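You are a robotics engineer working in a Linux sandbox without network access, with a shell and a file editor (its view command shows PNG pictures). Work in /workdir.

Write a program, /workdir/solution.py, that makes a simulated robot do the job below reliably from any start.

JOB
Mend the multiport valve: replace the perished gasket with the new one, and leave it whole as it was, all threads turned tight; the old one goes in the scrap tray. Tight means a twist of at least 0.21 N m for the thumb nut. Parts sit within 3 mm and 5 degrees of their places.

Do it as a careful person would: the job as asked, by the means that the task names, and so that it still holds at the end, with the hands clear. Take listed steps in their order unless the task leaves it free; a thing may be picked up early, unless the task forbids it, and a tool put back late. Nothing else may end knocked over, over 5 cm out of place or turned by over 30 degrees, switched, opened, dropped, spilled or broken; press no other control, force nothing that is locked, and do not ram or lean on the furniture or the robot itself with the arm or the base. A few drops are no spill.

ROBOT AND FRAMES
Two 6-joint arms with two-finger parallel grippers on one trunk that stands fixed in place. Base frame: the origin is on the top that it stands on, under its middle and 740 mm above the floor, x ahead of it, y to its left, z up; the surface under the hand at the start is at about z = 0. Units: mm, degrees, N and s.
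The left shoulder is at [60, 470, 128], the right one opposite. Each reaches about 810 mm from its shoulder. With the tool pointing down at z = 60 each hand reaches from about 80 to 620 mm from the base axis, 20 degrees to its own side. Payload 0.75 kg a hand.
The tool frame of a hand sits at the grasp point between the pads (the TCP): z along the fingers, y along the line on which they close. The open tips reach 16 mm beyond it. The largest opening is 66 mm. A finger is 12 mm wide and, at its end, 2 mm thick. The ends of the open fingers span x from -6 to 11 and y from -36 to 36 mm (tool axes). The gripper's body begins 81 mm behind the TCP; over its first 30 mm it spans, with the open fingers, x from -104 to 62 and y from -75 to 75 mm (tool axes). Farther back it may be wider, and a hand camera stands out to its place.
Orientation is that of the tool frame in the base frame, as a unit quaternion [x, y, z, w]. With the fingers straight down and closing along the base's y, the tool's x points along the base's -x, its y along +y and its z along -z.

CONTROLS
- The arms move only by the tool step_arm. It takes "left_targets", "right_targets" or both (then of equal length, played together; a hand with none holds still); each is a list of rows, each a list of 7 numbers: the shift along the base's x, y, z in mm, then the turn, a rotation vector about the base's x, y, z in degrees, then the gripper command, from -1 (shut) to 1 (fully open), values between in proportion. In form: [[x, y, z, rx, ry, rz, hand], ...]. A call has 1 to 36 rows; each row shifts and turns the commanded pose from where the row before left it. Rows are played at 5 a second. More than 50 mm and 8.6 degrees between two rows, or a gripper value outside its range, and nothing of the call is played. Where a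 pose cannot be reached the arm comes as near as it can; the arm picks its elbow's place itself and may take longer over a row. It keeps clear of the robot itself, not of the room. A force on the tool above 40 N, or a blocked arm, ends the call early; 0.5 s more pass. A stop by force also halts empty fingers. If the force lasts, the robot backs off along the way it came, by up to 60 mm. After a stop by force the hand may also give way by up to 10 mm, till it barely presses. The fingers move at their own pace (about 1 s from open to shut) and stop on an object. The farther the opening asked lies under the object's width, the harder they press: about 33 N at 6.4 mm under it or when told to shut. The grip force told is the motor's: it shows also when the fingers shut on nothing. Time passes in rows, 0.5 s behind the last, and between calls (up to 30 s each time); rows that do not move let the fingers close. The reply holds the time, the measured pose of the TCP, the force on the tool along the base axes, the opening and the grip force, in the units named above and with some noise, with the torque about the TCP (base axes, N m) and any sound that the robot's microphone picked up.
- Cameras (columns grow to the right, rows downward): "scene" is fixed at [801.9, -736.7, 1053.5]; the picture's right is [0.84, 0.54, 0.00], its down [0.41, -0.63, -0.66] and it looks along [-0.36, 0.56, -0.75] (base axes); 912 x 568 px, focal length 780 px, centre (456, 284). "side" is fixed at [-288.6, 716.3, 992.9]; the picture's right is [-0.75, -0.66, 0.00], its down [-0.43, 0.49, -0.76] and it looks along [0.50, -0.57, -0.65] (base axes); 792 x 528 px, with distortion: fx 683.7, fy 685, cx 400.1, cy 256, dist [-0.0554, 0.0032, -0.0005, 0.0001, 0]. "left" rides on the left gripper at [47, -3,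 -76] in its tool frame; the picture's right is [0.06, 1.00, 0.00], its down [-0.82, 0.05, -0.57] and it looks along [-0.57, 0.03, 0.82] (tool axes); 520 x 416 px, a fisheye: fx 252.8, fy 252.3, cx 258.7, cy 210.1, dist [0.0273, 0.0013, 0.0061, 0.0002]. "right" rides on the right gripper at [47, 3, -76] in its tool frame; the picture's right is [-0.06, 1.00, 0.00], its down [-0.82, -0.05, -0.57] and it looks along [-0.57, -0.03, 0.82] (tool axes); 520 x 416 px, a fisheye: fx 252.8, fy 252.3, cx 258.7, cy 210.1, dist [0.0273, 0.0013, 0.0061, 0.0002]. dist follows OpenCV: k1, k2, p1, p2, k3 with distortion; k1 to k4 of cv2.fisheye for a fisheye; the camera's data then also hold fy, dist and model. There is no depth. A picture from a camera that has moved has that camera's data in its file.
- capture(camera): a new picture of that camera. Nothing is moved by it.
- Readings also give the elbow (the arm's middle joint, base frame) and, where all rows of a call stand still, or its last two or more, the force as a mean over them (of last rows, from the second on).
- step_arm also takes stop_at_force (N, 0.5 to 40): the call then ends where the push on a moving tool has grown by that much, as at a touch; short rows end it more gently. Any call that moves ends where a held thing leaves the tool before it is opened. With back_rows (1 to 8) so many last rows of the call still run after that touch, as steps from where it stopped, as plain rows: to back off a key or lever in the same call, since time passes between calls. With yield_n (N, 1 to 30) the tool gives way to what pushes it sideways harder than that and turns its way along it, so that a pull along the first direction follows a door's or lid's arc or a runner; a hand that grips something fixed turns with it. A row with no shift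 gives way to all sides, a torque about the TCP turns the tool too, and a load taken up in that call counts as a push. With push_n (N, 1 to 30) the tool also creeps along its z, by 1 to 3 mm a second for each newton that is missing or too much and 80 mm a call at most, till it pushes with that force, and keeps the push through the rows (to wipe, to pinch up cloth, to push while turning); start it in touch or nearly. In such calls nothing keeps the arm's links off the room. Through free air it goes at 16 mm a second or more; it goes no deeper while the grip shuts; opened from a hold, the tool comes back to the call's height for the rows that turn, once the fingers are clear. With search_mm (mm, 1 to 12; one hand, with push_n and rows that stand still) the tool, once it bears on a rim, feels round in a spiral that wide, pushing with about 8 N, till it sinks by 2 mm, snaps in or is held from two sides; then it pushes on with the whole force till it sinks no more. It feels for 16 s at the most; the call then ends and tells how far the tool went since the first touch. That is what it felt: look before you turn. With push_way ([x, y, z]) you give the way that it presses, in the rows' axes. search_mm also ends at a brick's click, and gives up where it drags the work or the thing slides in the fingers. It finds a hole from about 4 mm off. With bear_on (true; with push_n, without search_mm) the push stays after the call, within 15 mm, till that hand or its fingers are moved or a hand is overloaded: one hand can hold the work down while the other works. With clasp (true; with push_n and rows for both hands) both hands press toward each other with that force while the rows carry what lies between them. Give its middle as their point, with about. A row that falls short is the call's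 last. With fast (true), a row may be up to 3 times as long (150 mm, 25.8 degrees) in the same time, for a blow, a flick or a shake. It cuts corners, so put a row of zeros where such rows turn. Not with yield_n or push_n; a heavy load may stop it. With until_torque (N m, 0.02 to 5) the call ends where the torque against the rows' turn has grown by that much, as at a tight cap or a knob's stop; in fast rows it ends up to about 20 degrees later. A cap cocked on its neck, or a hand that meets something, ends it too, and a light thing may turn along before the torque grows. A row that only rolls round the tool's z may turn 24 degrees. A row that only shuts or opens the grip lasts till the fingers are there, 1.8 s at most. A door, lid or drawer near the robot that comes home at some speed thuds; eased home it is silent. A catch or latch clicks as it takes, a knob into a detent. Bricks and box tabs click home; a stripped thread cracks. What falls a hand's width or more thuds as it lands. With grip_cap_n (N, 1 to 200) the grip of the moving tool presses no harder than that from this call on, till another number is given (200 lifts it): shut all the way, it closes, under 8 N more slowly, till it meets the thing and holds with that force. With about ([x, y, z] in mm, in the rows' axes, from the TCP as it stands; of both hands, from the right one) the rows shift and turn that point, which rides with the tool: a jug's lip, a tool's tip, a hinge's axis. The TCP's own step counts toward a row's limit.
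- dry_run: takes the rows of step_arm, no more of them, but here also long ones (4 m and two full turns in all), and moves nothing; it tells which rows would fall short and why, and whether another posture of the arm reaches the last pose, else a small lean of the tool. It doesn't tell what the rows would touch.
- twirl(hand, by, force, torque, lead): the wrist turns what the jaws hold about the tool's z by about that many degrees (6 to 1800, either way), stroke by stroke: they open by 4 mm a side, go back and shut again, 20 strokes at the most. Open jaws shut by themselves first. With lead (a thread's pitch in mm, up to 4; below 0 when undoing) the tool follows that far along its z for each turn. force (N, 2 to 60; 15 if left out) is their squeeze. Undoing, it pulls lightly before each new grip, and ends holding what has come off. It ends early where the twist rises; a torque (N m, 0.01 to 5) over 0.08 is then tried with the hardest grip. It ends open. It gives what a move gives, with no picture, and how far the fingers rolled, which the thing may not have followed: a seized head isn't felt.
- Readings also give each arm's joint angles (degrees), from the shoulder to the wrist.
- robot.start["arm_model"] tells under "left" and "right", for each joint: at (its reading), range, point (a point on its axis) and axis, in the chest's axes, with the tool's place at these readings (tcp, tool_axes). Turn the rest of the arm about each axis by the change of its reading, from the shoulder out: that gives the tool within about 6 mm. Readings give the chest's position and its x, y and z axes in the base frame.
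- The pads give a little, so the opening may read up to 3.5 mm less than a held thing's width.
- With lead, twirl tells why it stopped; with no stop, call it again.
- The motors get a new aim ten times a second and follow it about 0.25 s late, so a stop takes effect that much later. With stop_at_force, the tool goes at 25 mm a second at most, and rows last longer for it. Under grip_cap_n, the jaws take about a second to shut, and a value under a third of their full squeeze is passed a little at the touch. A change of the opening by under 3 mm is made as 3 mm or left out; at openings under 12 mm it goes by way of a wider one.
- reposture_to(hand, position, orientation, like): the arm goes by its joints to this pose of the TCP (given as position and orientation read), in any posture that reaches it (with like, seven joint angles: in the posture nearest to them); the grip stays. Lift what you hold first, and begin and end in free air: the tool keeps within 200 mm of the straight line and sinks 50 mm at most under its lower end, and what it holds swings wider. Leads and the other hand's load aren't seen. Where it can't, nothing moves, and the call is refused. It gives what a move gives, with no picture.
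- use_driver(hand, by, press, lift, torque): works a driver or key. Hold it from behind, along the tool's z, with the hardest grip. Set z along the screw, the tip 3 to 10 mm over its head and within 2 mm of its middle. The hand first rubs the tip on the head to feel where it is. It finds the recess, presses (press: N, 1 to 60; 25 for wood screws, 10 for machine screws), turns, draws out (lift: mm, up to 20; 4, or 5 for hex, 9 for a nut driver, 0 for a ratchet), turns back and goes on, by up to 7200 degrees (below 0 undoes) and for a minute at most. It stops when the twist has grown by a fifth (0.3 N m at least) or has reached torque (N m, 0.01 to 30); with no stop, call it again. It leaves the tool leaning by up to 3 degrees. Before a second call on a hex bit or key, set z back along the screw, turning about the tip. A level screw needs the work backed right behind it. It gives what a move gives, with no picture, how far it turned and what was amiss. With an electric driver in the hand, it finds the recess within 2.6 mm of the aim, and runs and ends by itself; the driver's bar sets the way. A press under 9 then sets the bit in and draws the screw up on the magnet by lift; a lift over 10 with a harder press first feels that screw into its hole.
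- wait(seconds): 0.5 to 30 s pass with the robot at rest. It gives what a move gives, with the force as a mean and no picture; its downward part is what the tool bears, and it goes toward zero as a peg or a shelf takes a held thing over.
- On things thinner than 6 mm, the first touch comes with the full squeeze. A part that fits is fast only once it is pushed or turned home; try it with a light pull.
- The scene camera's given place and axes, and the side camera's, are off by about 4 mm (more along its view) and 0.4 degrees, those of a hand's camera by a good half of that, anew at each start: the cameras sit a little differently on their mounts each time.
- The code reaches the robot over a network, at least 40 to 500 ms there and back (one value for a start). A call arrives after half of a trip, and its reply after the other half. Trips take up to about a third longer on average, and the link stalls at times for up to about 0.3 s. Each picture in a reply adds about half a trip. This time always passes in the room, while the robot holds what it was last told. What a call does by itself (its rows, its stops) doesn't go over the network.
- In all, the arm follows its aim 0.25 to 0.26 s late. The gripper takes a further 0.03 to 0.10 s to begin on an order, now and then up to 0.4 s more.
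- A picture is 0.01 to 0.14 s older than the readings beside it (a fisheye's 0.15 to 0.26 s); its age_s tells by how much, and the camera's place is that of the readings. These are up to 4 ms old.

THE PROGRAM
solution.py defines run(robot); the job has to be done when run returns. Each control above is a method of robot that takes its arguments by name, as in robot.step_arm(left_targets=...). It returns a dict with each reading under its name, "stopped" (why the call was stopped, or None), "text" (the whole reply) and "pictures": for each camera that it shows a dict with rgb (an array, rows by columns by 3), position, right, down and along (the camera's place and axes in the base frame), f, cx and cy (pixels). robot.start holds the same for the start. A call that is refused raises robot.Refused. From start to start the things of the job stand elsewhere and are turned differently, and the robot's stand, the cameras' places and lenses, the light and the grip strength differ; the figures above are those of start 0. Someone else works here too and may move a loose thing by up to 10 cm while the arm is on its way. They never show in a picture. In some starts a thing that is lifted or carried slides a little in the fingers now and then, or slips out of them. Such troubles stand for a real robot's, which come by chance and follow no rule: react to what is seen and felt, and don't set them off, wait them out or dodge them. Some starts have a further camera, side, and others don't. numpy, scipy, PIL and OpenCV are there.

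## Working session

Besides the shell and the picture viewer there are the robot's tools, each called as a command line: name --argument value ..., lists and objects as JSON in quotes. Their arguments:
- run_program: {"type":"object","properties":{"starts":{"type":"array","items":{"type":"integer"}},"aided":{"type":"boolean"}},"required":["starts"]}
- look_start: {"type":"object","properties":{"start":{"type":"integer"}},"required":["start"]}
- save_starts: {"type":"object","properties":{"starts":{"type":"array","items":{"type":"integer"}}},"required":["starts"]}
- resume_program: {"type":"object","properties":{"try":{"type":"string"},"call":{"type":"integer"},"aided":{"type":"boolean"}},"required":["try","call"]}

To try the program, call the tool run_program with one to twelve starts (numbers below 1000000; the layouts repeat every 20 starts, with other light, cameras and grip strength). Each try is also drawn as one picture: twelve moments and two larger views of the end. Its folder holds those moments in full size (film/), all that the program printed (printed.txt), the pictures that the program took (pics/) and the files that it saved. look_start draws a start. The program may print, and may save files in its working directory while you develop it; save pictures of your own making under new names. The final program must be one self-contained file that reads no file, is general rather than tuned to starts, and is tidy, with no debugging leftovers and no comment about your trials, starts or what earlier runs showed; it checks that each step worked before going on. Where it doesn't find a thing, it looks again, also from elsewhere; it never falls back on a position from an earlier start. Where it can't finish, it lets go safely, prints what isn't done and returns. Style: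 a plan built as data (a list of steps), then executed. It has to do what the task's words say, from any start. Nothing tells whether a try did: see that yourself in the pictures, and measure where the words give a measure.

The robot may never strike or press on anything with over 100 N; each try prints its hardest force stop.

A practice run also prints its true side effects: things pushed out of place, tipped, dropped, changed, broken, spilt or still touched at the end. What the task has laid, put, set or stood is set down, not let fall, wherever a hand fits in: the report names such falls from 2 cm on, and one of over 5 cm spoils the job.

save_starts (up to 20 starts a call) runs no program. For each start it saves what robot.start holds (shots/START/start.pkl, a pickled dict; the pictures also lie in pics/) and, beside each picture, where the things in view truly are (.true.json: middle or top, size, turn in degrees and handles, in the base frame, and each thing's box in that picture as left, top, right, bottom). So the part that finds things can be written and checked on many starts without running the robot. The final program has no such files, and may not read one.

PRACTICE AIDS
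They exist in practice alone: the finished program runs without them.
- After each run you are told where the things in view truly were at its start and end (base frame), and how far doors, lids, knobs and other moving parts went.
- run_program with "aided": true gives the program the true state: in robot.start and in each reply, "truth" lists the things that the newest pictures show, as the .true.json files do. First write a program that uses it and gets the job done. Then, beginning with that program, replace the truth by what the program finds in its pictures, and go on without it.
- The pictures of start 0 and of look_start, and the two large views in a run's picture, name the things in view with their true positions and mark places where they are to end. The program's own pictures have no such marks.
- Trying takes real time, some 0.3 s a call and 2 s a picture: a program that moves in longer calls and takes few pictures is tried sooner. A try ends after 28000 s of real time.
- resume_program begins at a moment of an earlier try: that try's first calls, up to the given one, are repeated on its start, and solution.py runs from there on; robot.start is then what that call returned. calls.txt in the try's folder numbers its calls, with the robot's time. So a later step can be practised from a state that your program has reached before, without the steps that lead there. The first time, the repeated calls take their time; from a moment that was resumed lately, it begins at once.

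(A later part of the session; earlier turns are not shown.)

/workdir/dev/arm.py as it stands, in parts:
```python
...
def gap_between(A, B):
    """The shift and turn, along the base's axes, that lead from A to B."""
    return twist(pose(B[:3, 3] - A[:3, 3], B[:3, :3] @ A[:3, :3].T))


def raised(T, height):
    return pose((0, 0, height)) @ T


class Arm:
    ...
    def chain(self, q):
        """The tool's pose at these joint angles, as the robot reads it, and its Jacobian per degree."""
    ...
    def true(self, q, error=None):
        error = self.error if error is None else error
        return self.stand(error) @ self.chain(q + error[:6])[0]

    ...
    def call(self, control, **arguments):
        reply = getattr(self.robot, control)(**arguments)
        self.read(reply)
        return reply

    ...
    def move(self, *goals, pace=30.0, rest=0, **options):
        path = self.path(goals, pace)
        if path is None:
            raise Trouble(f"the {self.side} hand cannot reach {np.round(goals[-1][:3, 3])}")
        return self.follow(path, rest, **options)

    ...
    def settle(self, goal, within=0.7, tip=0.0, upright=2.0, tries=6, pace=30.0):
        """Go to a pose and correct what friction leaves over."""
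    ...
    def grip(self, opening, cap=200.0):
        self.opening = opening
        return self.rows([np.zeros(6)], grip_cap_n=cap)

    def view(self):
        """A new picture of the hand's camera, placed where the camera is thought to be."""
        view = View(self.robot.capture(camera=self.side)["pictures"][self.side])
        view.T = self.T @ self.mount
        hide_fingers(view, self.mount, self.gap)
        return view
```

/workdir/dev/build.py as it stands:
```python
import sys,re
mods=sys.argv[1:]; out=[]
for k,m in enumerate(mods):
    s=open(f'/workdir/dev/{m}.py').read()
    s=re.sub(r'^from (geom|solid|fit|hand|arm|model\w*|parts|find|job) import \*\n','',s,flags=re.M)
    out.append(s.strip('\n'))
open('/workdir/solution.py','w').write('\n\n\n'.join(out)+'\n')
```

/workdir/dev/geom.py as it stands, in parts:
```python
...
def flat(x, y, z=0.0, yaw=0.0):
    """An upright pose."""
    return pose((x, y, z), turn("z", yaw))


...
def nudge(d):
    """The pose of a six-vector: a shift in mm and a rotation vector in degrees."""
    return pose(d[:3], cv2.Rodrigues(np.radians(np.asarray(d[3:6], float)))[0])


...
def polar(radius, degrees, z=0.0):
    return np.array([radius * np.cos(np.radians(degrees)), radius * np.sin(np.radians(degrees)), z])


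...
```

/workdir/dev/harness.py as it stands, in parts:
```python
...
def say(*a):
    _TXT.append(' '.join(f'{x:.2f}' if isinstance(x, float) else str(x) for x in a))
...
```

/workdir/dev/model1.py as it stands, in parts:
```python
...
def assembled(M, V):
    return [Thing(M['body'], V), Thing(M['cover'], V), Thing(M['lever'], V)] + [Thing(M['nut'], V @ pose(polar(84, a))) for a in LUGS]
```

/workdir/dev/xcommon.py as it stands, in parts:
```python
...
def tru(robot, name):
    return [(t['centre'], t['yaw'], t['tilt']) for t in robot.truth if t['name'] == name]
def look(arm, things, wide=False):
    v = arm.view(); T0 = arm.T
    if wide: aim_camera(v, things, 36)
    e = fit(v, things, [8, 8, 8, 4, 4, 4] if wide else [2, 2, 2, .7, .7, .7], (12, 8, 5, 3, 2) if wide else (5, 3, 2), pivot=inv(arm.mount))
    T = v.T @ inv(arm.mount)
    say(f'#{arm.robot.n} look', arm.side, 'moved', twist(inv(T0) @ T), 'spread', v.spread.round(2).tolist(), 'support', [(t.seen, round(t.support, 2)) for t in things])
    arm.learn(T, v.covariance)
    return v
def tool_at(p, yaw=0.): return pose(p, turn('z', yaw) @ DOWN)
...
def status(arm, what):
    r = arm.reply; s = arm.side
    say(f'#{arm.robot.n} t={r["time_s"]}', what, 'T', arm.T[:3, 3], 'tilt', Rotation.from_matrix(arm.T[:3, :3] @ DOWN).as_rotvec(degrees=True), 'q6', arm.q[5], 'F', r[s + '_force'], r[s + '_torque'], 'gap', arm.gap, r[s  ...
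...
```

```bash
cd /workdir; cat > dev/x2.py <<'E'
RESUME = '005_start12'
def experiment(robot, L, R):
    V = flat(190, 0); v0 = V[:3, 3]
    th = assembled(M, V); del th[2]
    a = R
    g = tool_at([335, -125, 15.5], 0)
    a.move(raised(a.T, 25), raised(g, 180), raised(g, 25), rest=2); status(a, 'above'); a.view()
    a.move(raised(g, 4), pace=6, rest=2); status(a, 'near')
    for k in range(4):
        a.move(raised(g, 2 - 2 * k), pace=2, rest=3); status(a, f'down{k}'); 
    a.view(); say(tru(robot, 'selector lever'))
    a.grip(46); a.move(raised(g, 50), pace=10, rest=2); a.view(); say(tru(robot, 'selector lever'))
    g = tool_at(v0 + polar(84, -115, 122), 0)
    a.move(raised(a.T, 120), raised(g, 60), rest=2); look(a, th)
    a.move(raised(g, 30), pace=10, rest=2); look(a, th); say(a.settle(raised(g, 28)))
    a.move(g, pace=8, rest=2); status(a, 'down'); look(a, th); say(a.settle(g)); status(a, 'settled')
    for k in range(6):
        r = a.call('twirl', hand='right', by=-360, force=20, lead=-1.0); status(a, 'twirl'); 
        a.view(); say(tru(robot, 'thumb nut'))
        if a.gap < 30: break
E
python3 dev/build.py geom solid fit hand arm model1 harness xcommon x2
```

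```text
(no output)
```

resume_program --try "005_start12" --call 47 --aided true

```text
start 12: the program ran to its end; ended at 380 s after 29 calls; force stops 0; side effects: none; picture: runs/006_start12/film.png
truly, at the start (base frame, mm): new gasket middle [218.0, 253.0, 16.0], turned -75.0 degrees; valve cover middle [208.0, 0.0, 100.0], turned -90.0 degrees; thumb nut middle [274.0, 0.0, 104.0], turned -90.0 degrees; thumb nut middle [155.0, 76.0, 104.0], turned -90.0 degrees; thumb nut middle [154.0, -76.0, 104.0], turned -90.0 degrees; selector lever middle [164.0, 0.0, 139.0], turned -90.0 degrees; valve scrap top [198.0, -307.0, 4.0], turned -113.0 degrees; packing card middle [218.0, 253.0, 6.0], turned -85.0 degrees; scrap tray middle [198.0, -307.0, 16.0], turned -113.0 degrees; leaflet middle [538.0, 10.0, 133.0], turned -77.0 degrees
truly, at the end (base frame, mm): new gasket middle [218.0, 253.0, 16.0], turned -75.0 degrees; valve rotor middle [190.0, 0.0, 110.0], turned -90.0 degrees; valve cover middle [208.0, 0.0, 100.0], turned -90.0 degrees; thumb nut middle [274.0, 0.0, 104.0], turned -90.0 degrees; thumb nut middle [155.0, 76.0, 104.0], turned -90.0 degrees; thumb nut middle [154.0, -76.0, 107.0], turned -117.0 degrees; selector lever middle [308.0, -125.0, 9.0], turned -90.0 degrees; valve scrap top [198.0, -307.0, 4.0], turned -113.0 degrees; packing card middle [218.0, 253.0, 6.0], turned -85.0 degrees; scrap tray middle [198.0, -307.0, 16.0], turned -113.0 degrees; leaflet middle [538.0, 10.0, 133.0], turned -77.0 degrees
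```

```bash
cd /workdir; ls -td runs/*/ | head -1; cat $(ls -td runs/*/ | head -1)say.txt | cut -c1-420
```

```text
runs/006_start12/
#1 t=65.0 above T [ 333.2 -126.8   38.2] tilt [0.5 0.7 0.2] q6 49.50 F [2.1, 0.9, 1.2] [-0.13, 0.12, 0.01] gap 28.90 33.00
#3 t=67.3 near T [ 334.8 -126.5   19.7] tilt [-0.1  0.1  0.1] q6 50.30 F [0.6, 0.6, 3.4] [-0.08, 0.17, -0.03] gap 28.90 32.90
#4 t=69.2 down0 T [ 335.3 -124.4   18. ] tilt [ 0.1 -0.1  0.2] q6 50.40 F [-4.3, -6.4, 0.8] [-0.1, 0.19, 0.0] gap 28.90 32.60
#5 t=71.0 down1 T [ 334.8 -125.4   16.2] tilt [ 0.1 -0.1 -0.2] q6 50.80 F [2.2, 4.8, 9.5] [-0.3, 0.23, 0.01] gap 28.90 33.20
#6 t=72.9 down2 T [ 335.  -125.1   16. ] tilt [-0.  -0.  -0.3] q6 50.90 F [-7.8, -10.6, 7.3] [-0.06, 0.0, -0.07] gap 28.90 33.30
#7 t=75.0 down3 T [ 335.1 -125.    16. ] tilt [ 0.3 -0.2 -0.5] q6 51.10 F [-2.7, -3.3, 20.6] [-0.66, 0.38, -0.05] gap 28.90 33.70
[([309.0, -125.0, 11.0], -90.0, 0)]
[([308.0, -125.0, 9.0], -90.0, 4)]
  #12 t=82.6 step_arm ["right hand out of reach, approached as far as the arm can: row 11 (row 11: the arm would meet the robot's body; short by 7.0 mm and 0.0 degrees)"] 
#13 look right moved [ 0.1  0.3  0.1  0.   0.1 -0.1] spread [0.2, 0.17, 0.22, 0.08, 0.08, 0.06] support [(169, 0.86), (148, 0.71), (0, 0.0), (58, 0.74), (46, 0.79)]
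  #14 t=84.3 step_arm ["right hand out of reach, approached as far as the arm can: row 3 (row 3: the arm would meet the robot's body; short by 8.0 mm and 0.0 degrees)"] 
#15 look right moved [-0.2  0.1 -0.1  0.   0.1  0. ] spread [0.18, 0.15, 0.21, 0.08, 0.08, 0.06] support [(167, 0.85), (154, 0.66), (0, 0.0), (60, 0.71), (56, 0.82)]
  #16 t=85.5 step_arm ["right hand out of reach, approached as far as the arm can: row 1 (row 1: the arm would meet the robot's body; short by 18.0 mm and 0.0 degrees)"] 
  #17 t=86.4 step_arm ["right hand out of reach, approached as far as the arm can: row 1 (row 1: the arm would meet the robot's body; short by 11.0 mm and 0.0 degrees)"] 
  #18 t=87.3 step_arm ["right hand out of reach, approached as far as the arm can: row 1 (row 1: the arm would meet the robot's body; short by 6.0 mm and 0.0 degrees)"] 
True
#20 t=90.2 down T [154.4 -76.1 122.7] tilt [0.2 0.1 0.1] q6 75.70 F [-0.1, 0.2, 3.8] [-0.2, -0.08, 0.05] gap 45.90 0.00
#21 look right moved [-0.1  0.2 -0.1  0.2  0.1  0. ] spread [0.1, 0.06, 0.14, 0.06, 0.07, 0.05] support [(166, 0.8), (169, 0.6), (0, 0.0), (23, 0.61), (102, 0.71)]
True
#21 t=90.2 settled T [154.5 -76.  122.7] tilt [0.1 0.1 0.2] q6 75.70 F [-0.1, 0.2, 3.8] [-0.2, -0.08, 0.05] gap 45.90 0.00
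  #22 t=164.0 twirl ['fingers rolled: -232.0', 'strokes: 4'] 
#22 t=164.0 twirl T [157.4 -74.1 125. ] tilt [-0.  -0.3 40.4] q6 35.50 F [-0.1, 0.9, 0.7] [-0.1, 0.04, -0.03] gap 65.90 0.00
[([274.0, 0.0, 104.0], -90.0, 0), ([155.0, 76.0, 104.0], -90.0, 0), ([154.0, -76.0, 105.0], 144.0, 0)]
  #24 t=236.1 twirl ['fingers rolled: -360.0', 'strokes: 5'] 
#24 t=236.1 twirl T [153.6 -75.9 126.1] tilt [ -0.8   2.  151. ] q6 -74.40 F [-1.1, 0.5, 0.4] [-0.19, 0.06, -0.01] gap 65.90 0.10
[([274.0, 0.0, 104.0], -90.0, 0), ([155.0, 76.0, 104.0], -90.0, 0), ([154.0, -76.0, 106.0], 140.0, 0)]
  #26 t=312.2 twirl ['fingers rolled: -358.0', 'strokes: 4'] 
#26 t=312.2 twirl T [152.1 -74.2 129.4] tilt [ -0.    1.5 147.2] q6 -70.80 F [-0.7, 0.8, 0.3] [-0.01, 0.07, -0.01] gap 65.60 0.00
[([274.0, 0.0, 104.0], -90.0, 0), ([155.0, 76.0, 104.0], -90.0, 0), ([154.0, -76.0, 107.0], 137.0, 0)]
  #28 t=379.6 twirl ['fingers rolled: -106.0', 'strokes: 2', 'stopped: the grip shut on nothing'] STOPPED the grip shut on nothing
#28 t=379.6 twirl T [155.6 -74.7 150.2] tilt [  -0.5   -2.6 -123.9] q6 -159.40 F [-1.6, -1.2, 0.2] [0.08, -0.1, 0.03] gap 0.00 0.10
[([274.0, 0.0, 104.0], -90.0, 0), ([155.0, 76.0, 104.0], -90.0, 0), ([154.0, -76.0, 107.0], -117.0, 0)]
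```

View /workdir/runs/006_start12/film.png

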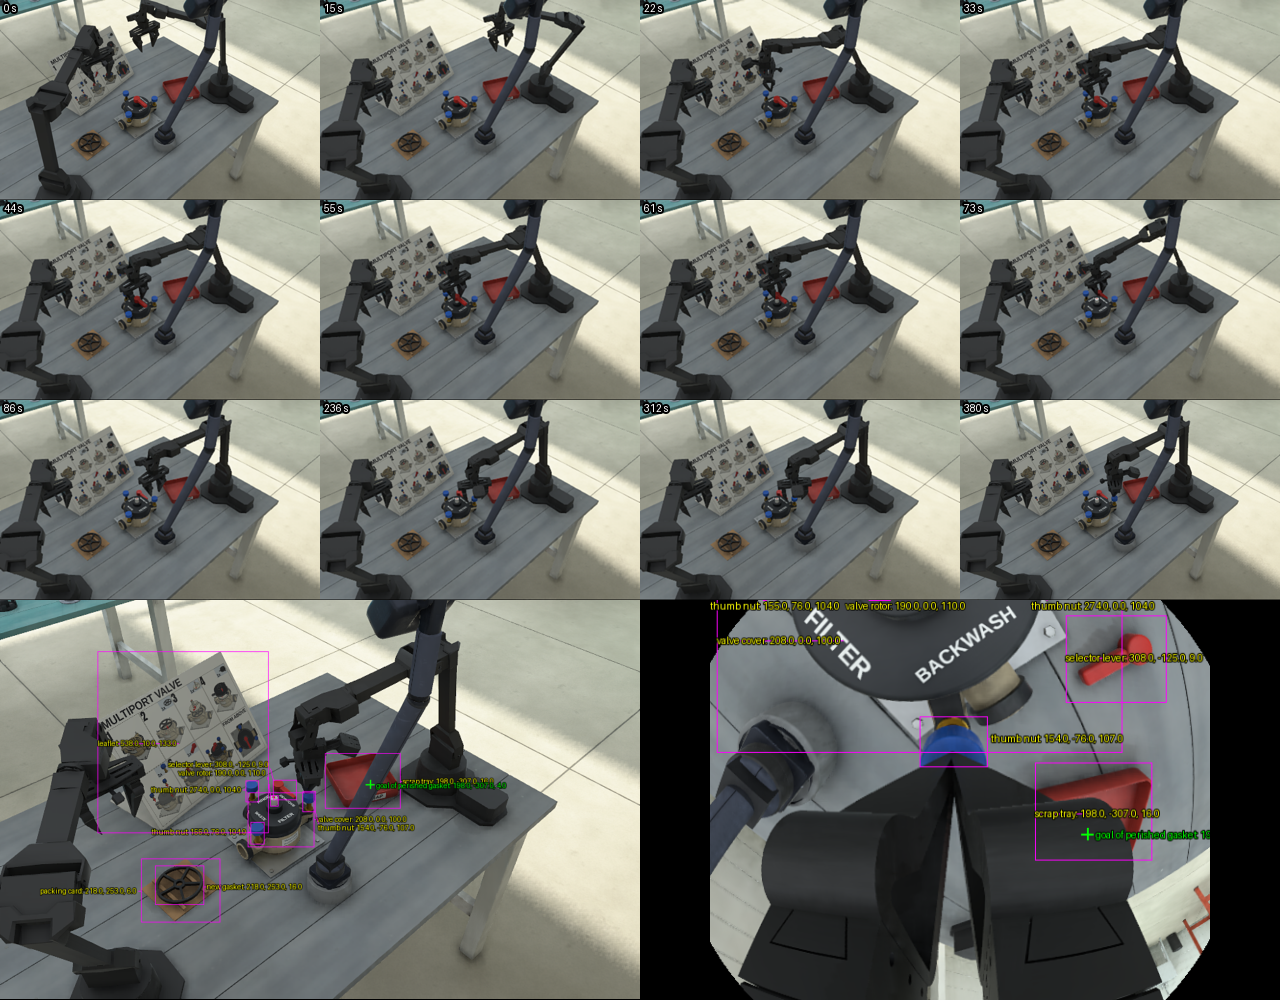

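```bash
cd /workdir; ls runs/006_start12/pics/*.png | tail -12; cat runs/006_start12/calls.txt | tail -32 | cut -c1-200; python3 - <<'E'
import pickle
st,log=pickle.load(open('runs/006_start12/log.pkl','rb'))
for n,k,r in log:
    if n=='twirl': print([l for l in r['text'].split('\n') if 'right' in l or 'left' not in l][:20])
E
```

```text
runs/006_start12/pics/058_right.png
runs/006_start12/pics/060_right.png
runs/006_start12/pics/068_right.png
runs/006_start12/pics/072_right.png
runs/006_start12/pics/074_right.png
runs/006_start12/pics/076_right.png
runs/006_start12/pics/083_right.png
runs/006_start12/pics/086_right.png
runs/006_start12/pics/089_right.png
runs/006_start12/pics/092_right.png
runs/006_start12/pics/095_right.png
45 59.2 s capture
46 60.8 s step_arm
47 61.0 s capture
48 65.0 s step_arm
49 65.1 s capture
50 67.3 s step_arm
51 69.2 s step_arm
52 71.0 s step_arm
53 72.9 s step_arm
54 75.0 s step_arm
55 75.2 s capture
56 77.2 s step_arm
57 79.5 s step_arm
58 79.6 s capture
59 82.6 s step_arm
60 82.8 s capture
61 84.3 s step_arm
62 84.4 s capture
63 85.5 s step_arm
64 86.4 s step_arm
65 87.3 s step_arm
66 88.3 s step_arm
67 90.2 s step_arm
68 90.4 s capture
69 164.0 s twirl
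70 164.2 s capture
71 236.1 s twirl
72 236.3 s capture
73 312.2 s twirl
74 312.4 s capture
75 379.6 s twirl
76 379.7 s capture
['time_s: 164.0', 'right_position: [152.7, -68.4, 126.7]', 'right_orientation: [-0.353, 0.936, 0.015, 0.009]', 'right_force: [-0.1, 0.9, 0.7]', 'right_mean force: [0.23, 0.78, 0.53]', 'right_torque: [-0.1, 0.04, -0.03]', 'right_finger_gap: 65.9', 'right_finger_force: 0.0', 'right_joint angles: [76.9, 11.3, 0.0, 95.0, 0.2, 71.7, 35.5]', 'right_elbow: [87.0, -356.0, 411.0]', 'chest position: [0.1, -0.0, 127.9]', 'chest axes: [[1.0, 0.0, 0.0], [0.0, 1.0, 0.0], [0.0, 0.0, 1.0]]', 'fingers rolled: -232.0', 'strokes: 4']
['time_s: 236.1', 'right_position: [148.9, -70.2, 127.6]', 'right_orientation: [0.97, -0.243, 0.0, -0.004]', 'right_force: [-1.1, 0.5, 0.4]', 'right_mean force: [-0.5, -0.17, 0.72]', 'right_torque: [-0.19, 0.06, -0.01]', 'right_finger_gap: 65.9', 'right_finger_force: 0.1', 'right_joint angles: [77.5, 11.8, 0.0, 94.1, -0.1, 73.7, -74.4]', 'right_elbow: [86.0, -352.9, 410.0]', 'chest position: [0.1, -0.0, 127.9]', 'chest axes: [[1.0, 0.0, 0.0], [0.0, 1.0, 0.0], [0.0, 0.0, 1.0]]', 'fingers rolled: -360.0', 'strokes: 5']
['time_s: 312.2', 'right_position: [147.5, -68.5, 130.9]', 'right_orientation: [0.961, -0.276, -0.005, -0.007]', 'right_force: [-0.7, 0.8, 0.3]', 'right_mean force: [-0.03, 0.15, 0.18]', 'right_torque: [-0.01, 0.07, -0.01]', 'right_finger_gap: 65.6', 'right_finger_force: 0.0', 'right_joint angles: [77.5, 11.6, 0.0, 93.7, 0.5, 73.9, -70.8]', 'right_elbow: [86.2, -354.1, 410.1]', 'chest position: [0.1, -0.0, 127.9]', 'chest axes: [[1.0, 0.0, 0.0], [0.0, 1.0, 0.0], [0.0, 0.0, 1.0]]', 'fingers rolled: -358.0', 'strokes: 4']
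['time_s: 379.6', 'right_position: [150.7, -69.3, 151.7]', 'right_orientation: [0.878, 0.478, 0.004, 0.003]', 'right_force: [-1.6, -1.2, 0.2]', 'right_mean force: [-0.33, -1.65, 0.13]', 'right_torque: [0.08, -0.1, 0.03]', 'right_finger_gap: 0.0', 'right_finger_force: 0.1', 'right_joint angles: [77.5, 11.2, 0.0, 90.2, -0.6, 78.5, -159.4]', 'right_elbow: [84.8, -356.1, 411.1]', 'chest position: [0.1, -0.0, 127.9]', 'chest axes: [[1.0, 0.0, 0.0], [0.0, 1.0, 0.0], [0.0, 0.0, 1.0]]', 'fingers rolled: -106.0', 'strokes: 2', 'stopped: the grip shut on nothing']
```

```bash
cd /workdir; cat > dev/x3.py <<'E'
RESUME = None
def experiment(robot, L, R):
    R.move(tool_at([250, -330, 250])); L.move(tool_at([250, 330, 250]))
    a = R
    for z in (122, 160):
      for y in (-76, -26, 0):
        for yaw in (0, 60, 120, -60, -100):
            T0 = a.chain(a.q)[0]
            goals = [tool_at([250, y, z], yaw)] + [tool_at([x, y, z], yaw) for x in range(240, 70, -10)]
            rows = []
            for g in goals:
                rows.append([*map(float, gap_between(T0, g)), 1.0]); T0 = g
            r = robot.dry_run(right_targets=rows)
            say(z, y, yaw, r['text'][:600])
    say({k: v for k, v in r.items() if k != 'text'})
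E
python3 dev/build.py geom solid fit hand arm model1 harness xcommon x3
```

```text
(no output)
```

run_program --starts '[12]' --aided true

```text
start 12: the program ran to its end; ended at 10 s after 32 calls; force stops 0; side effects: none; picture: runs/007_start12/film.png
truly, at the start (base frame, mm): new gasket middle [218.0, 253.0, 16.0], turned -75.0 degrees; valve cover middle [208.0, 0.0, 100.0], turned -90.0 degrees; thumb nut middle [274.0, 0.0, 104.0], turned -90.0 degrees; thumb nut middle [155.0, 76.0, 104.0], turned -90.0 degrees; thumb nut middle [154.0, -76.0, 104.0], turned -90.0 degrees; selector lever middle [164.0, 0.0, 139.0], turned -90.0 degrees; valve scrap top [198.0, -307.0, 4.0], turned -113.0 degrees; packing card middle [218.0, 253.0, 6.0], turned -85.0 degrees; scrap tray middle [198.0, -307.0, 16.0], turned -113.0 degrees; leaflet middle [538.0, 10.0, 133.0], turned -77.0 degrees
truly, at the end (base frame, mm): new gasket middle [218.0, 253.0, 16.0], turned -75.0 degrees; valve cover middle [208.0, 0.0, 100.0], turned -90.0 degrees; thumb nut middle [274.0, 0.0, 104.0], turned -90.0 degrees; thumb nut middle [155.0, 76.0, 104.0], turned -90.0 degrees; thumb nut middle [154.0, -76.0, 104.0], turned -90.0 degrees; selector lever middle [164.0, 0.0, 139.0], turned -90.0 degrees; valve scrap top [198.0, -307.0, 4.0], turned -113.0 degrees; scrap tray middle [198.0, -307.0, 16.0], turned -113.0 degrees; packing card middle [218.0, 253.0, 6.0], turned -85.0 degrees
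```

```bash
cd /workdir; ls -td runs/*/ | head -1; cat $(ls -td runs/*/ | head -1)say.txt | cut -c1-330 | head -50
```

```text
runs/007_start12/
122 -76 0 right hand would fall short: row 11, 12, 13, 14, 15, 16, 17, 18 (row 11: the arm would meet the robot's body; short by 5.0 mm and 0.0 degrees; no clear posture reaches the last pose from here; it does with the tool turned by [0.0, 30.0, 0.0] degrees about the base axes)
122 -76 60 right hand would fall short: row 12, 13, 14, 15, 16, 17, 18 (row 12: the arm would meet the robot's body; short by 11.0 mm and 0.0 degrees; no clear posture reaches the last pose from here; it does with the tool turned by [-8.0, 29.0, 1.0] degrees about the base axes)
122 -76 120 right hand would fall short: row 12, 13, 14, 15, 16, 17, 18 (row 12: the arm would meet the robot's body; short by 9.0 mm and 0.0 degrees; no clear posture reaches the last pose from here; it does with the tool turned by [-15.0, 26.0, 0.0] degrees about the base axes)
122 -76 -60 right hand would fall short: row 11, 12, 13, 14, 15, 16, 17, 18 (row 11: the arm would meet the robot's body; short by 7.0 mm and 0.0 degrees; no clear posture reaches the last pose from here; it does with the tool turned by [8.0, 29.0, 0.0] degrees about the base axes)
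122 -76 -100 right hand would fall short: row 11, 12, 13, 14, 15, 16, 17, 18 (row 11: joint 6 at its end (1 is at the shoulder); short by 12.0 mm and 1.0 degrees; no clear posture reaches the last pose from here; it does with the tool turned by [5.0, 30.0, 0.0] degrees about the base axes)
122 -26 0 right hand would fall short: row 10, 11, 12, 13, 14, 15, 16, 17, 18 (row 10: the arm would meet the robot's body; short by 7.0 mm and 0.0 degrees; no clear posture reaches the last pose from here; it does with the tool turned by [0.0, 30.0, 0.0] degrees about the base axes)
122 -26 60 right hand would fall short: row 11, 12, 13, 14, 15, 16, 17, 18 (row 11: the arm would meet the robot's body; short by 12.0 mm and 0.0 degrees; no clear posture reaches the last pose from here; it does with the tool turned by [-8.0, 29.0, 1.0] degrees about the base axes)
122 -26 120 right hand would fall short: row 11, 12, 13, 14, 15, 16, 17, 18 (row 11: the arm would meet the robot's body; short by 11.0 mm and 0.0 degrees; no clear posture reaches the last pose from here; it does with the tool turned by [8.0, 29.0, 0.0] degrees about the base axes)
122 -26 -60 right hand would fall short: row 10, 11, 12, 13, 14, 15, 16, 17, 18 (row 10: the arm would meet the robot's body; short by 10.0 mm and 0.0 degrees; no clear posture reaches the last pose from here; it does with the tool turned by [8.0, 29.0, 0.0] degrees about the base axes)
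122 -26 -100 right hand would fall short: row 10, 11, 12, 13, 14, 15, 16, 17, 18 (row 10: joint 6 at its end (1 is at the shoulder); short by 13.0 mm and 1.0 degrees; no clear posture reaches the last pose from here; it does with the tool turned by [5.0, 30.0, 0.0] degrees about the base axes)
122 0 0 right hand would fall short: row 10, 11, 12, 13, 14, 15, 16, 17, 18 (row 10: the arm would meet the robot's body; short by 12.0 mm and 0.0 degrees; no clear posture reaches the last pose from here; it does with the tool turned by [0.0, 30.0, 0.0] degrees about the base axes)
122 0 60 right hand would fall short: row 10, 11, 12, 13, 14, 15, 16, 17, 18 (row 10: the arm would meet the robot's body; short by 9.0 mm and 0.0 degrees; no clear posture reaches the last pose from here; it does with the tool turned by [-8.0, 29.0, 1.0] degrees about the base axes)
122 0 120 right hand would fall short: row 10, 11, 12, 13, 14, 15, 16, 17, 18 (row 10: the arm would meet the robot's body; short by 7.0 mm and 0.0 degrees; no clear posture reaches the last pose from here; it does with the tool turned by [8.0, 29.0, 0.0] degrees about the base axes)
122 0 -60 right hand would fall short: row 9, 10, 11, 12, 13, 14, 15, 16, 17, 18 (row 9: the arm would meet the robot's body; short by 5.0 mm and 0.0 degrees; no clear posture reaches the last pose from here; it does with the tool turned by [8.0, 29.0, 0.0] degrees about the base axes)
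122 0 -100 right hand would fall short: row 9, 10, 11, 12, 13, 14, 15, 16, 17, 18 (row 9: joint 6 at its end (1 is at the shoulder); short by 12.0 mm and 1.0 degrees; no clear posture reaches the last pose from here; it does with the tool turned by [5.0, 30.0, 0.0] degrees about the base axes)
160 -76 0 right hand would fall short: row 11, 12, 13, 14, 15, 16, 17, 18 (row 11: the arm would meet the robot's body; short by 5.0 mm and 0.0 degrees; no clear posture reaches the last pose from here; it does with the tool turned by [0.0, 30.0, 0.0] degrees about the base axes)
160 -76 60 right hand would fall short: row 12, 13, 14, 15, 16, 17, 18 (row 12: the arm would meet the robot's body; short by 11.0 mm and 0.0 degrees; no clear posture reaches the last pose from here; it does with the tool turned by [-8.0, 29.0, 1.0] degrees about the base axes)
160 -76 120 right hand would fall short: row 12, 13, 14, 15, 16, 17, 18 (row 12: the arm would meet the robot's body; short by 9.0 mm and 0.0 degrees; no clear posture reaches the last pose from here; it does with the tool turned by [-15.0, 26.0, 0.0] degrees about the base axes)
160 -76 -60 right hand would fall short: row 11, 12, 13, 14, 15, 16, 17, 18 (row 11: the arm would meet the robot's body; short by 7.0 mm and 0.0 degrees; no clear posture reaches the last pose from here; it does with the tool turned by [8.0, 29.0, 0.0] degrees about the base axes)
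160 -76 -100 right hand would fall short: row 11, 12, 13, 14, 15, 16, 17, 18 (row 11: joint 6 at its end (1 is at the shoulder); short by 12.0 mm and 1.0 degrees; no clear posture reaches the last pose from here; it does with the tool turned by [5.0, 30.0, 0.0] degrees about the base axes)
160 -26 0 right hand would fall short: row 10, 11, 12, 13, 14, 15, 16, 17, 18 (row 10: the arm would meet the robot's body; short by 7.0 mm and 0.0 degrees; no clear posture reaches the last pose from here; it does with the tool turned by [0.0, 30.0, 0.0] degrees about the base axes)
160 -26 60 right hand would fall short: row 11, 12, 13, 14, 15, 16, 17, 18 (row 11: the arm would meet the robot's body; short by 12.0 mm and 0.0 degrees; no clear posture reaches the last pose from here; it does with the tool turned by [-8.0, 29.0, 1.0] degrees about the base axes)
160 -26 120 right hand would fall short: row 11, 12, 13, 14, 15, 16, 17, 18 (row 11: the arm would meet the robot's body; short by 11.0 mm and 0.0 degrees; no clear posture reaches the last pose from here; it does with the tool turned by [8.0, 29.0, 0.0] degrees about the base axes)
160 -26 -60 right hand would fall short: row 10, 11, 12, 13, 14, 15, 16, 17, 18 (row 10: the arm would meet the robot's body; short by 10.0 mm and 0.0 degrees; no clear posture reaches the last pose from here; it does with the tool turned by [8.0, 29.0, 0.0] degrees about the base axes)
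160 -26 -100 right hand would fall short: row 10, 11, 12, 13, 14, 15, 16, 17, 18 (row 10: joint 6 at its end (1 is at the shoulder); short by 13.0 mm and 1.0 degrees; no clear posture reaches the last pose from here; it does with the tool turned by [5.0, 30.0, 0.0] degrees about the base axes)
160 0 0 right hand would fall short: row 9, 10, 11, 12, 13, 14, 15, 16, 17, 18 (row 9: the arm would meet the robot's body; short by 4.0 mm and 0.0 degrees; no clear posture reaches the last pose from here; it does with the tool turned by [0.0, 30.0, 0.0] degrees about the base axes)
160 0 60 right hand would fall short: row 10, 11, 12, 13, 14, 15, 16, 17, 18 (row 10: the arm would meet the robot's body; short by 9.0 mm and 0.0 degrees; no clear posture reaches the last pose from here; it does with the tool turned by [-8.0, 29.0, 1.0] degrees about the base axes)
160 0 120 right hand would fall short: row 10, 11, 12, 13, 14, 15, 16, 17, 18 (row 10: the arm would meet the robot's body; short by 7.0 mm and 0.0 degrees; no clear posture reaches the last pose from here; it does with the tool turned by [8.0, 29.0, 0.0] degrees about the base axes)
160 0 -60 right hand would fall short: row 9, 10, 11, 12, 13, 14, 15, 16, 17, 18 (row 9: the arm would meet the robot's body; short by 6.0 mm and 0.0 degrees; no clear posture reaches the last pose from here; it does with the tool turned by [8.0, 29.0, 0.0] degrees about the base axes)
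160 0 -100 right hand would fall short: row 9, 10, 11, 12, 13, 14, 15, 16, 17, 18 (row 9: joint 6 at its end (1 is at the shoulder); short by 12.0 mm and 0.0 degrees; no clear posture reaches the last pose from here; it does with the tool turned by [5.0, 30.0, 0.0] degrees about the base axes)
{'stopped': None, 'right hand would fall short': 'row 9, 10, 11, 12, 13, 14, 15, 16, 17, 18 (row 9: joint 6 at its end (1 is at the shoulder); short by 12.0 mm and 0.0 degrees; no clear posture reaches the last pose from here; it does with the tool turned by [5.0, 30.0, 0.0] degrees about the base axes)', 'truth': [{'name': 'new
```

```bash
cd /workdir; python3 - <<'E'
import json,glob,pickle,numpy as np
for s in range(20):
    th={}
    for f in glob.glob(f'shots/{s}/pics/*.true.json'):
        for t in json.load(open(f))['things']: th[t['name']]=t
    st=pickle.load(open(f'shots/{s}/start.pkl','rb'))
    c=th['valve cover']['centre']
    g=lambda n:(tuple(int(v) for v in th[n]['centre'][:2]),int(th[n]['yaw'])) if n in th else None
    print(s,'V',(c[0]-18,c[1]),th['valve cover']['yaw'],'card',g('packing card'),'gasket',g('new gasket'),'tray',g('scrap tray'),'leaf',g('leaflet'),list(st['pictures']),st['chest position'], [n for n in th if n not in('valve cover','packing card','new gasket','scrap tray','leaflet','thumb nut','selector lever','valve scrap')])
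E
```

```text
0 V (290.0, 0.0) -90.0 card ((360, 193), -116) gasket ((360, 193), -106) tray ((392, -216), -117) leaf ((622, 90), -93) ['scene', 'right', 'left', 'side'] [0.0, 0.0, 128.0] []
1 V (140.0, 50.0) -90.0 card ((211, 283), -129) gasket ((211, 283), -119) tray ((129, -236), -128) leaf ((465, 65), -96) ['scene', 'right', 'left', 'side'] [0.0, -0.1, 128.0] []
2 V (140.0, 0.0) -90.0 card ((142, 255), -110) gasket ((142, 255), -100) tray ((131, -189), -88) leaf ((496, -25), -87) ['scene', 'right', 'left', 'side'] [-0.2, -0.0, 128.1] []
3 V (240.0, 0.0) -90.0 card ((348, 163), -57) gasket ((348, 163), -47) tray ((236, -319), -56) leaf ((596, -19), -83) ['scene', 'right', 'left', 'side'] [0.1, 0.1, 128.1] []
4 V (190.0, 0.0) -90.0 card ((188, 271), -91) gasket ((188, 271), -81) tray ((169, -233), -129) leaf ((516, 87), -108) ['scene', 'right', 'left', 'side'] [0.0, -0.0, 128.1] []
5 V (140.0, 50.0) -90.0 card ((173, 269), -76) gasket ((173, 269), -66) tray ((176, -177), -101) leaf ((466, 21), -88) ['scene', 'right', 'left', 'side'] [0.1, -0.1, 127.9] []
6 V (240.0, 50.0) -90.0 card ((330, 341), -110) gasket ((330, 341), -100) tray ((200, -208), -123) leaf ((572, -4), -91) ['scene', 'right', 'left', 'side'] [0.0, -0.1, 128.0] []
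7 V (290.0, 0.0) -90.0 card ((352, 239), -75) gasket ((352, 239), -65) tray ((303, -261), -80) leaf ((603, 103), -83) ['scene', 'right', 'left', 'side'] [0.0, 0.0, 128.0] []
8 V (140.0, 50.0) -90.0 card ((182, 247), -74) gasket ((182, 247), -64) tray ((209, -268), -115) leaf ((444, 165), -93) ['scene', 'right', 'left', 'side'] [0.1, -0.1, 128.0] []
9 V (140.0, 50.0) -90.0 card ((209, 221), -103) gasket ((209, 221), -93) tray ((167, -203), -62) leaf ((474, 114), -75) ['scene', 'right', 'left', 'side'] [-0.0, -0.0, 127.8] []
10 V (290.0, 0.0) -90.0 card ((248, 274), -85) gasket ((248, 274), -75) tray ((287, -323), -84) leaf ((596, -3), -94) ['scene', 'right', 'left', 'side'] [0.1, 0.0, 127.9] []
11 V (290.0, -50.0) -90.0 card ((277, 148), -60) gasket ((277, 148), -50) tray ((407, -218), -58) leaf ((642, 0), -93) ['scene', 'right', 'left', 'side'] [0.2, -0.1, 127.8] []
12 V (190.0, 0.0) -90.0 card ((218, 253), -85) gasket ((218, 253), -75) tray ((198, -307), -113) leaf ((538, 10), -77) ['scene', 'right', 'left', 'side'] [0.1, -0.0, 127.9] []
13 V (240.0, -50.0) -90.0 card ((260, 120), -71) gasket ((260, 120), -61) tray ((276, -277), -128) leaf ((568, 47), -91) ['scene', 'right', 'left', 'side'] [-0.2, -0.0, 128.0] []
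14 V (240.0, -50.0) -90.0 card ((203, 236), -115) gasket ((203, 236), -105) tray ((251, -262), -77) leaf ((536, 39), -98) ['scene', 'right', 'left', 'side'] [0.0, 0.2, 128.1] []
15 V (190.0, -50.0) -90.0 card ((228, 228), -88) gasket ((228, 228), -78) tray ((259, -288), -101) leaf ((542, 12), -78) ['scene', 'right', 'left', 'side'] [-0.0, 0.1, 128.0] []
16 V (240.0, -50.0) -90.0 card ((389, 191), -85) gasket ((389, 191), -75) tray ((243, -305), -102) leaf ((596, -26), -94) ['scene', 'right', 'left', 'side'] [0.0, -0.1, 127.9] []
17 V (190.0, 0.0) -90.0 card ((300, 174), -82) gasket ((300, 174), -72) tray ((237, -224), -100) leaf ((542, 66), -92) ['scene', 'right', 'left', 'side'] [-0.0, -0.4, 128.1] []
18 V (290.0, 0.0) -90.0 card ((249, 257), -54) gasket ((249, 257), -44) tray ((303, -222), -70) leaf ((629, 18), -92) ['scene', 'right', 'left', 'side'] [-0.1, -0.1, 128.1] []
19 V (240.0, 50.0) -90.0 card ((395, 296), -90) gasket ((395, 296), -80) tray ((297, -265), -86) leaf ((585, -35), -94) ['scene', 'right', 'left', 'side'] [0.0, -0.1, 128.0] []
```

```bash
cd /workdir; cat > dev/x3.py <<'E'
RESUME = None
import re
def scan(robot, a, y, z, yaw, lean=(0, 0, 0)):
    T0 = a.chain(a.q)[0]
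    Rm = nudge([0, 0, 0, *lean])[:3, :3]
    xs = [260] + list(range(200, 25, -5))
    rows = []
    for x in xs:
        g = tool_at([x, y, z], yaw); g[:3, :3] = Rm @ g[:3, :3]
        rows.append([*map(float, gap_between(T0, g)), 1.0]); T0 = g
    r = robot.dry_run(**{a.side + '_targets': rows})
    m = re.search(r'\(row (\d+): (.*?); short by ([\d.]+) mm', r['text'])
    if not m: return 'ok'
    return f'{xs[int(m[1]) - 1] + float(m[3]):.0f}' + ('' if 'body' in m[2] else '(' + m[2][:14] + ')')
def experiment(robot, L, R):
    R.move(tool_at([250, -330, 250])); L.move(tool_at([250, 330, 250]))
    for a, s in ((R, -1), (L, 1)):
        for z in (20, 60, 90, 122, 200):
            say(a.side, 'z', z, [(y, scan(robot, a, s * y, z, -s * 60)) for y in (-26, 26, 76, 126)])
    a, s = R, -1
    for yaw in (-60, 0, 30, 60, 90, 120, 150, 180):
        say('yaw', yaw, [(y, scan(robot, a, s * y, 122, yaw)) for y in (26, 76)])
    for lean in (5, 10, 15, 20):
        say('lean', lean, [(y, scan(robot, a, s * y, 122, 90, (0, lean, 0))) for y in (26, 76)])
E
python3 dev/build.py geom solid fit hand arm model1 harness xcommon x3
```

```text
(no output)
```

run_program --starts '[1,2,12]' --aided true

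```text
start 1: the program ran to its end; ended at 8 s after 66 calls; force stops 0; side effects: none; picture: runs/008_start1/film.png
truly, at the start (base frame, mm): new gasket middle [211.0, 283.0, 16.0], turned -119.0 degrees; valve cover middle [158.0, 50.0, 100.0], turned -90.0 degrees; thumb nut middle [224.0, 50.0, 104.0], turned -90.0 degrees; thumb nut middle [105.0, 126.0, 104.0], turned -90.0 degrees; thumb nut middle [105.0, -26.0, 104.0], turned -90.0 degrees; selector lever middle [114.0, 50.0, 139.0], turned -90.0 degrees; valve scrap top [129.0, -236.0, 4.0], turned -128.0 degrees; packing card middle [211.0, 283.0, 6.0], turned -129.0 degrees; leaflet middle [465.0, 65.0, 133.0], turned -96.0 degrees; scrap tray middle [129.0, -236.0, 16.0], turned -128.0 degrees
truly, at the end (base frame, mm): new gasket middle [211.0, 283.0, 16.0], turned -119.0 degrees; valve cover middle [158.0, 50.0, 100.0], turned -90.0 degrees; thumb nut middle [224.0, 50.0, 104.0], turned -90.0 degrees; thumb nut middle [105.0, 126.0, 104.0], turned -90.0 degrees; thumb nut middle [105.0, -26.0, 104.0], turned -90.0 degrees; selector lever middle [114.0, 50.0, 139.0], turned -90.0 degrees; valve scrap top [129.0, -236.0, 4.0], turned -128.0 degrees; packing card middle [211.0, 283.0, 6.0], turned -129.0 degrees; scrap tray middle [129.0, -236.0, 16.0], turned -128.0 degrees; leaflet middle [465.0, 65.0, 133.0], turned -96.0 degrees

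start 2: the program ran to its end; ended at 12 s after 66 calls; force stops 0; side effects: none; picture: runs/008_start2/film.png
truly, at the start (base frame, mm): new gasket middle [142.0, 255.0, 16.0], turned -100.0 degrees; valve cover middle [158.0, 0.0, 100.0], turned -90.0 degrees; thumb nut middle [224.0, 0.0, 104.0], turned -90.0 degrees; thumb nut middle [105.0, 76.0, 104.0], turned -90.0 degrees; thumb nut middle [104.0, -76.0, 104.0], turned -90.0 degrees; selector lever middle [114.0, 0.0, 139.0], turned -90.0 degrees; valve scrap top [131.0, -189.0, 4.0], turned -88.0 degrees; leaflet middle [496.0, -25.0, 133.0], turned -87.0 degrees; packing card middle [142.0, 255.0, 6.0], turned -110.0 degrees; scrap tray middle [131.0, -189.0, 16.0], turned -88.0 degrees
truly, at the end (base frame, mm): new gasket middle [142.0, 255.0, 16.0], turned -100.0 degrees; valve cover middle [158.0, 0.0, 100.0], turned -90.0 degrees; thumb nut middle [224.0, 0.0, 104.0], turned -90.0 degrees; thumb nut middle [105.0, 76.0, 104.0], turned -90.0 degrees; thumb nut middle [104.0, -76.0, 104.0], turned -90.0 degrees; selector lever middle [114.0, 0.0, 139.0], turned -90.0 degrees; valve scrap top [131.0, -189.0, 4.0], turned -88.0 degrees; packing card middle [142.0, 255.0, 6.0], turned -110.0 degrees; scrap tray middle [131.0, -189.0, 16.0], turned -88.0 degrees; leaflet middle [496.0, -25.0, 133.0], turned -87.0 degrees

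start 12: the program ran to its end; ended at 16 s after 66 calls; force stops 0; side effects: none; picture: runs/008_start12/film.png
truly, at the start (base frame, mm): new gasket middle [218.0, 253.0, 16.0], turned -75.0 degrees; valve cover middle [208.0, 0.0, 100.0], turned -90.0 degrees; thumb nut middle [274.0, 0.0, 104.0], turned -90.0 degrees; thumb nut middle [155.0, 76.0, 104.0], turned -90.0 degrees; thumb nut middle [154.0, -76.0, 104.0], turned -90.0 degrees; selector lever middle [164.0, 0.0, 139.0], turned -90.0 degrees; valve scrap top [198.0, -307.0, 4.0], turned -113.0 degrees; packing card middle [218.0, 253.0, 6.0], turned -85.0 degrees; scrap tray middle [198.0, -307.0, 16.0], turned -113.0 degrees; leaflet middle [538.0, 10.0, 133.0], turned -77.0 degrees
truly, at the end (base frame, mm): new gasket middle [218.0, 253.0, 16.0], turned -75.0 degrees; valve cover middle [208.0, 0.0, 100.0], turned -90.0 degrees; thumb nut middle [274.0, 0.0, 104.0], turned -90.0 degrees; thumb nut middle [155.0, 76.0, 104.0], turned -90.0 degrees; thumb nut middle [154.0, -76.0, 104.0], turned -90.0 degrees; selector lever middle [164.0, 0.0, 139.0], turned -90.0 degrees; valve scrap top [198.0, -307.0, 4.0], turned -113.0 degrees; scrap tray middle [198.0, -307.0, 16.0], turned -113.0 degrees; packing card middle [218.0, 253.0, 6.0], turned -85.0 degrees
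```

```bash
cd /workdir; for d in $(ls -td runs/*/ | head -3); do echo $d; cat ${d}say.txt | cut -c1-330 | head -50; done
```

```text
runs/008_start2/
right z 20 [(-26, '174'), (26, '161'), (76, '150'), (126, '139')]
right z 60 [(-26, '174'), (26, '161'), (76, '150'), (126, '139')]
right z 90 [(-26, '174'), (26, '161'), (76, '150'), (126, '139')]
right z 122 [(-26, '174'), (26, '161'), (76, '150'), (126, '139')]
right z 200 [(-26, '174'), (26, '161'), (76, '150'), (126, '139')]
left z 20 [(-26, '175'), (26, '163'), (76, '151'), (126, '139')]
left z 60 [(-26, '175'), (26, '163'), (76, '151'), (126, '139')]
left z 90 [(-26, '175'), (26, '163'), (76, '151'), (126, '139')]
left z 122 [(-26, '175'), (26, '163'), (76, '151'), (126, '139')]
left z 200 [(-26, '175'), (26, '163'), (76, '151'), (126, '139')]
yaw -60 [(26, '167'), (76, '156')]
yaw 0 [(26, '165'), (76, '154')]
yaw 30 [(26, '163'), (76, '152')]
yaw 60 [(26, '161'), (76, '150')]
yaw 90 [(26, '161'), (76, '149')]
yaw 120 [(26, '160'), (76, '149')]
yaw 150 [(26, '161'), (76, '149')]
yaw 180 [(26, '162'), (76, '151')]
lean 5 [(26, '143'), (76, '131')]
lean 10 [(26, '126'), (76, '114')]
lean 15 [(26, '109'), (76, '98')]
lean 20 [(26, '93'), (76, '81')]
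runs/008_start12/
right z 20 [(-26, '174'), (26, '163'), (76, '151'), (126, '139')]
right z 60 [(-26, '174'), (26, '163'), (76, '151'), (126, '139')]
right z 90 [(-26, '175'), (26, '163'), (76, '151'), (126, '139')]
right z 122 [(-26, '175'), (26, '163'), (76, '151'), (126, '139')]
right z 200 [(-26, '175'), (26, '163'), (76, '151'), (126, '139')]
left z 20 [(-26, '175'), (26, '163'), (76, '151'), (126, '139')]
left z 60 [(-26, '175'), (26, '163'), (76, '151'), (126, '139')]
left z 90 [(-26, '175'), (26, '163'), (76, '151'), (126, '139')]
left z 122 [(-26, '175'), (26, '163'), (76, '151'), (126, '139')]
left z 200 [(-26, '175'), (26, '163'), (76, '151'), (126, '139')]
yaw -60 [(26, '169'), (76, '158')]
yaw 0 [(26, '167'), (76, '155')]
yaw 30 [(26, '164'), (76, '153')]
yaw 60 [(26, '163'), (76, '151')]
yaw 90 [(26, '161'), (76, '149')]
yaw 120 [(26, '161'), (76, '149')]
yaw 150 [(26, '161'), (76, '149')]
yaw 180 [(26, '380(joint 6 at its)'), (76, '360(joint 6 at its)')]
lean 5 [(26, '144'), (76, '132')]
lean 10 [(26, '126'), (76, '115')]
lean 15 [(26, '109'), (76, '98')]
lean 20 [(26, '93'), (76, '81')]
runs/008_start1/
right z 20 [(-26, '177'), (26, '165'), (76, '154'), (126, '142')]
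right z 60 [(-26, '177'), (26, '165'), (76, '154'), (126, '142')]
right z 90 [(-26, '177'), (26, '165'), (76, '154'), (126, '142')]
right z 122 [(-26, '177'), (26, '165'), (76, '154'), (126, '142')]
right z 200 [(-26, '177'), (26, '165'), (76, '154'), (126, '142')]
left z 20 [(-26, '174'), (26, '161'), (76, '150'), (126, '138')]
left z 60 [(-26, '174'), (26, '161'), (76, '150'), (126, '138')]
left z 90 [(-26, '174'), (26, '161'), (76, '150'), (126, '138')]
left z 122 [(-26, '174'), (26, '161'), (76, '150'), (126, '138')]
left z 200 [(-26, '174'), (26, '161'), (76, '150'), (126, '138')]
yaw -60 [(26, '165'), (76, '154')]
yaw 0 [(26, '166'), (76, '154')]
yaw 30 [(26, '165'), (76, '154')]
yaw 60 [(26, '165'), (76, '154')]
yaw 90 [(26, '165'), (76, '153')]
yaw 120 [(26, '164'), (76, '152')]
yaw 150 [(26, '163'), (76, '152')]
yaw 180 [(26, '377(joint 6 at its)'), (76, '357(joint 6 at its)')]
lean 5 [(26, '147'), (76, '135')]
lean 10 [(26, '130'), (76, '118')]
lean 15 [(26, '112'), (76, '101')]
lean 20 [(26, '96'), (76, '85')]
```

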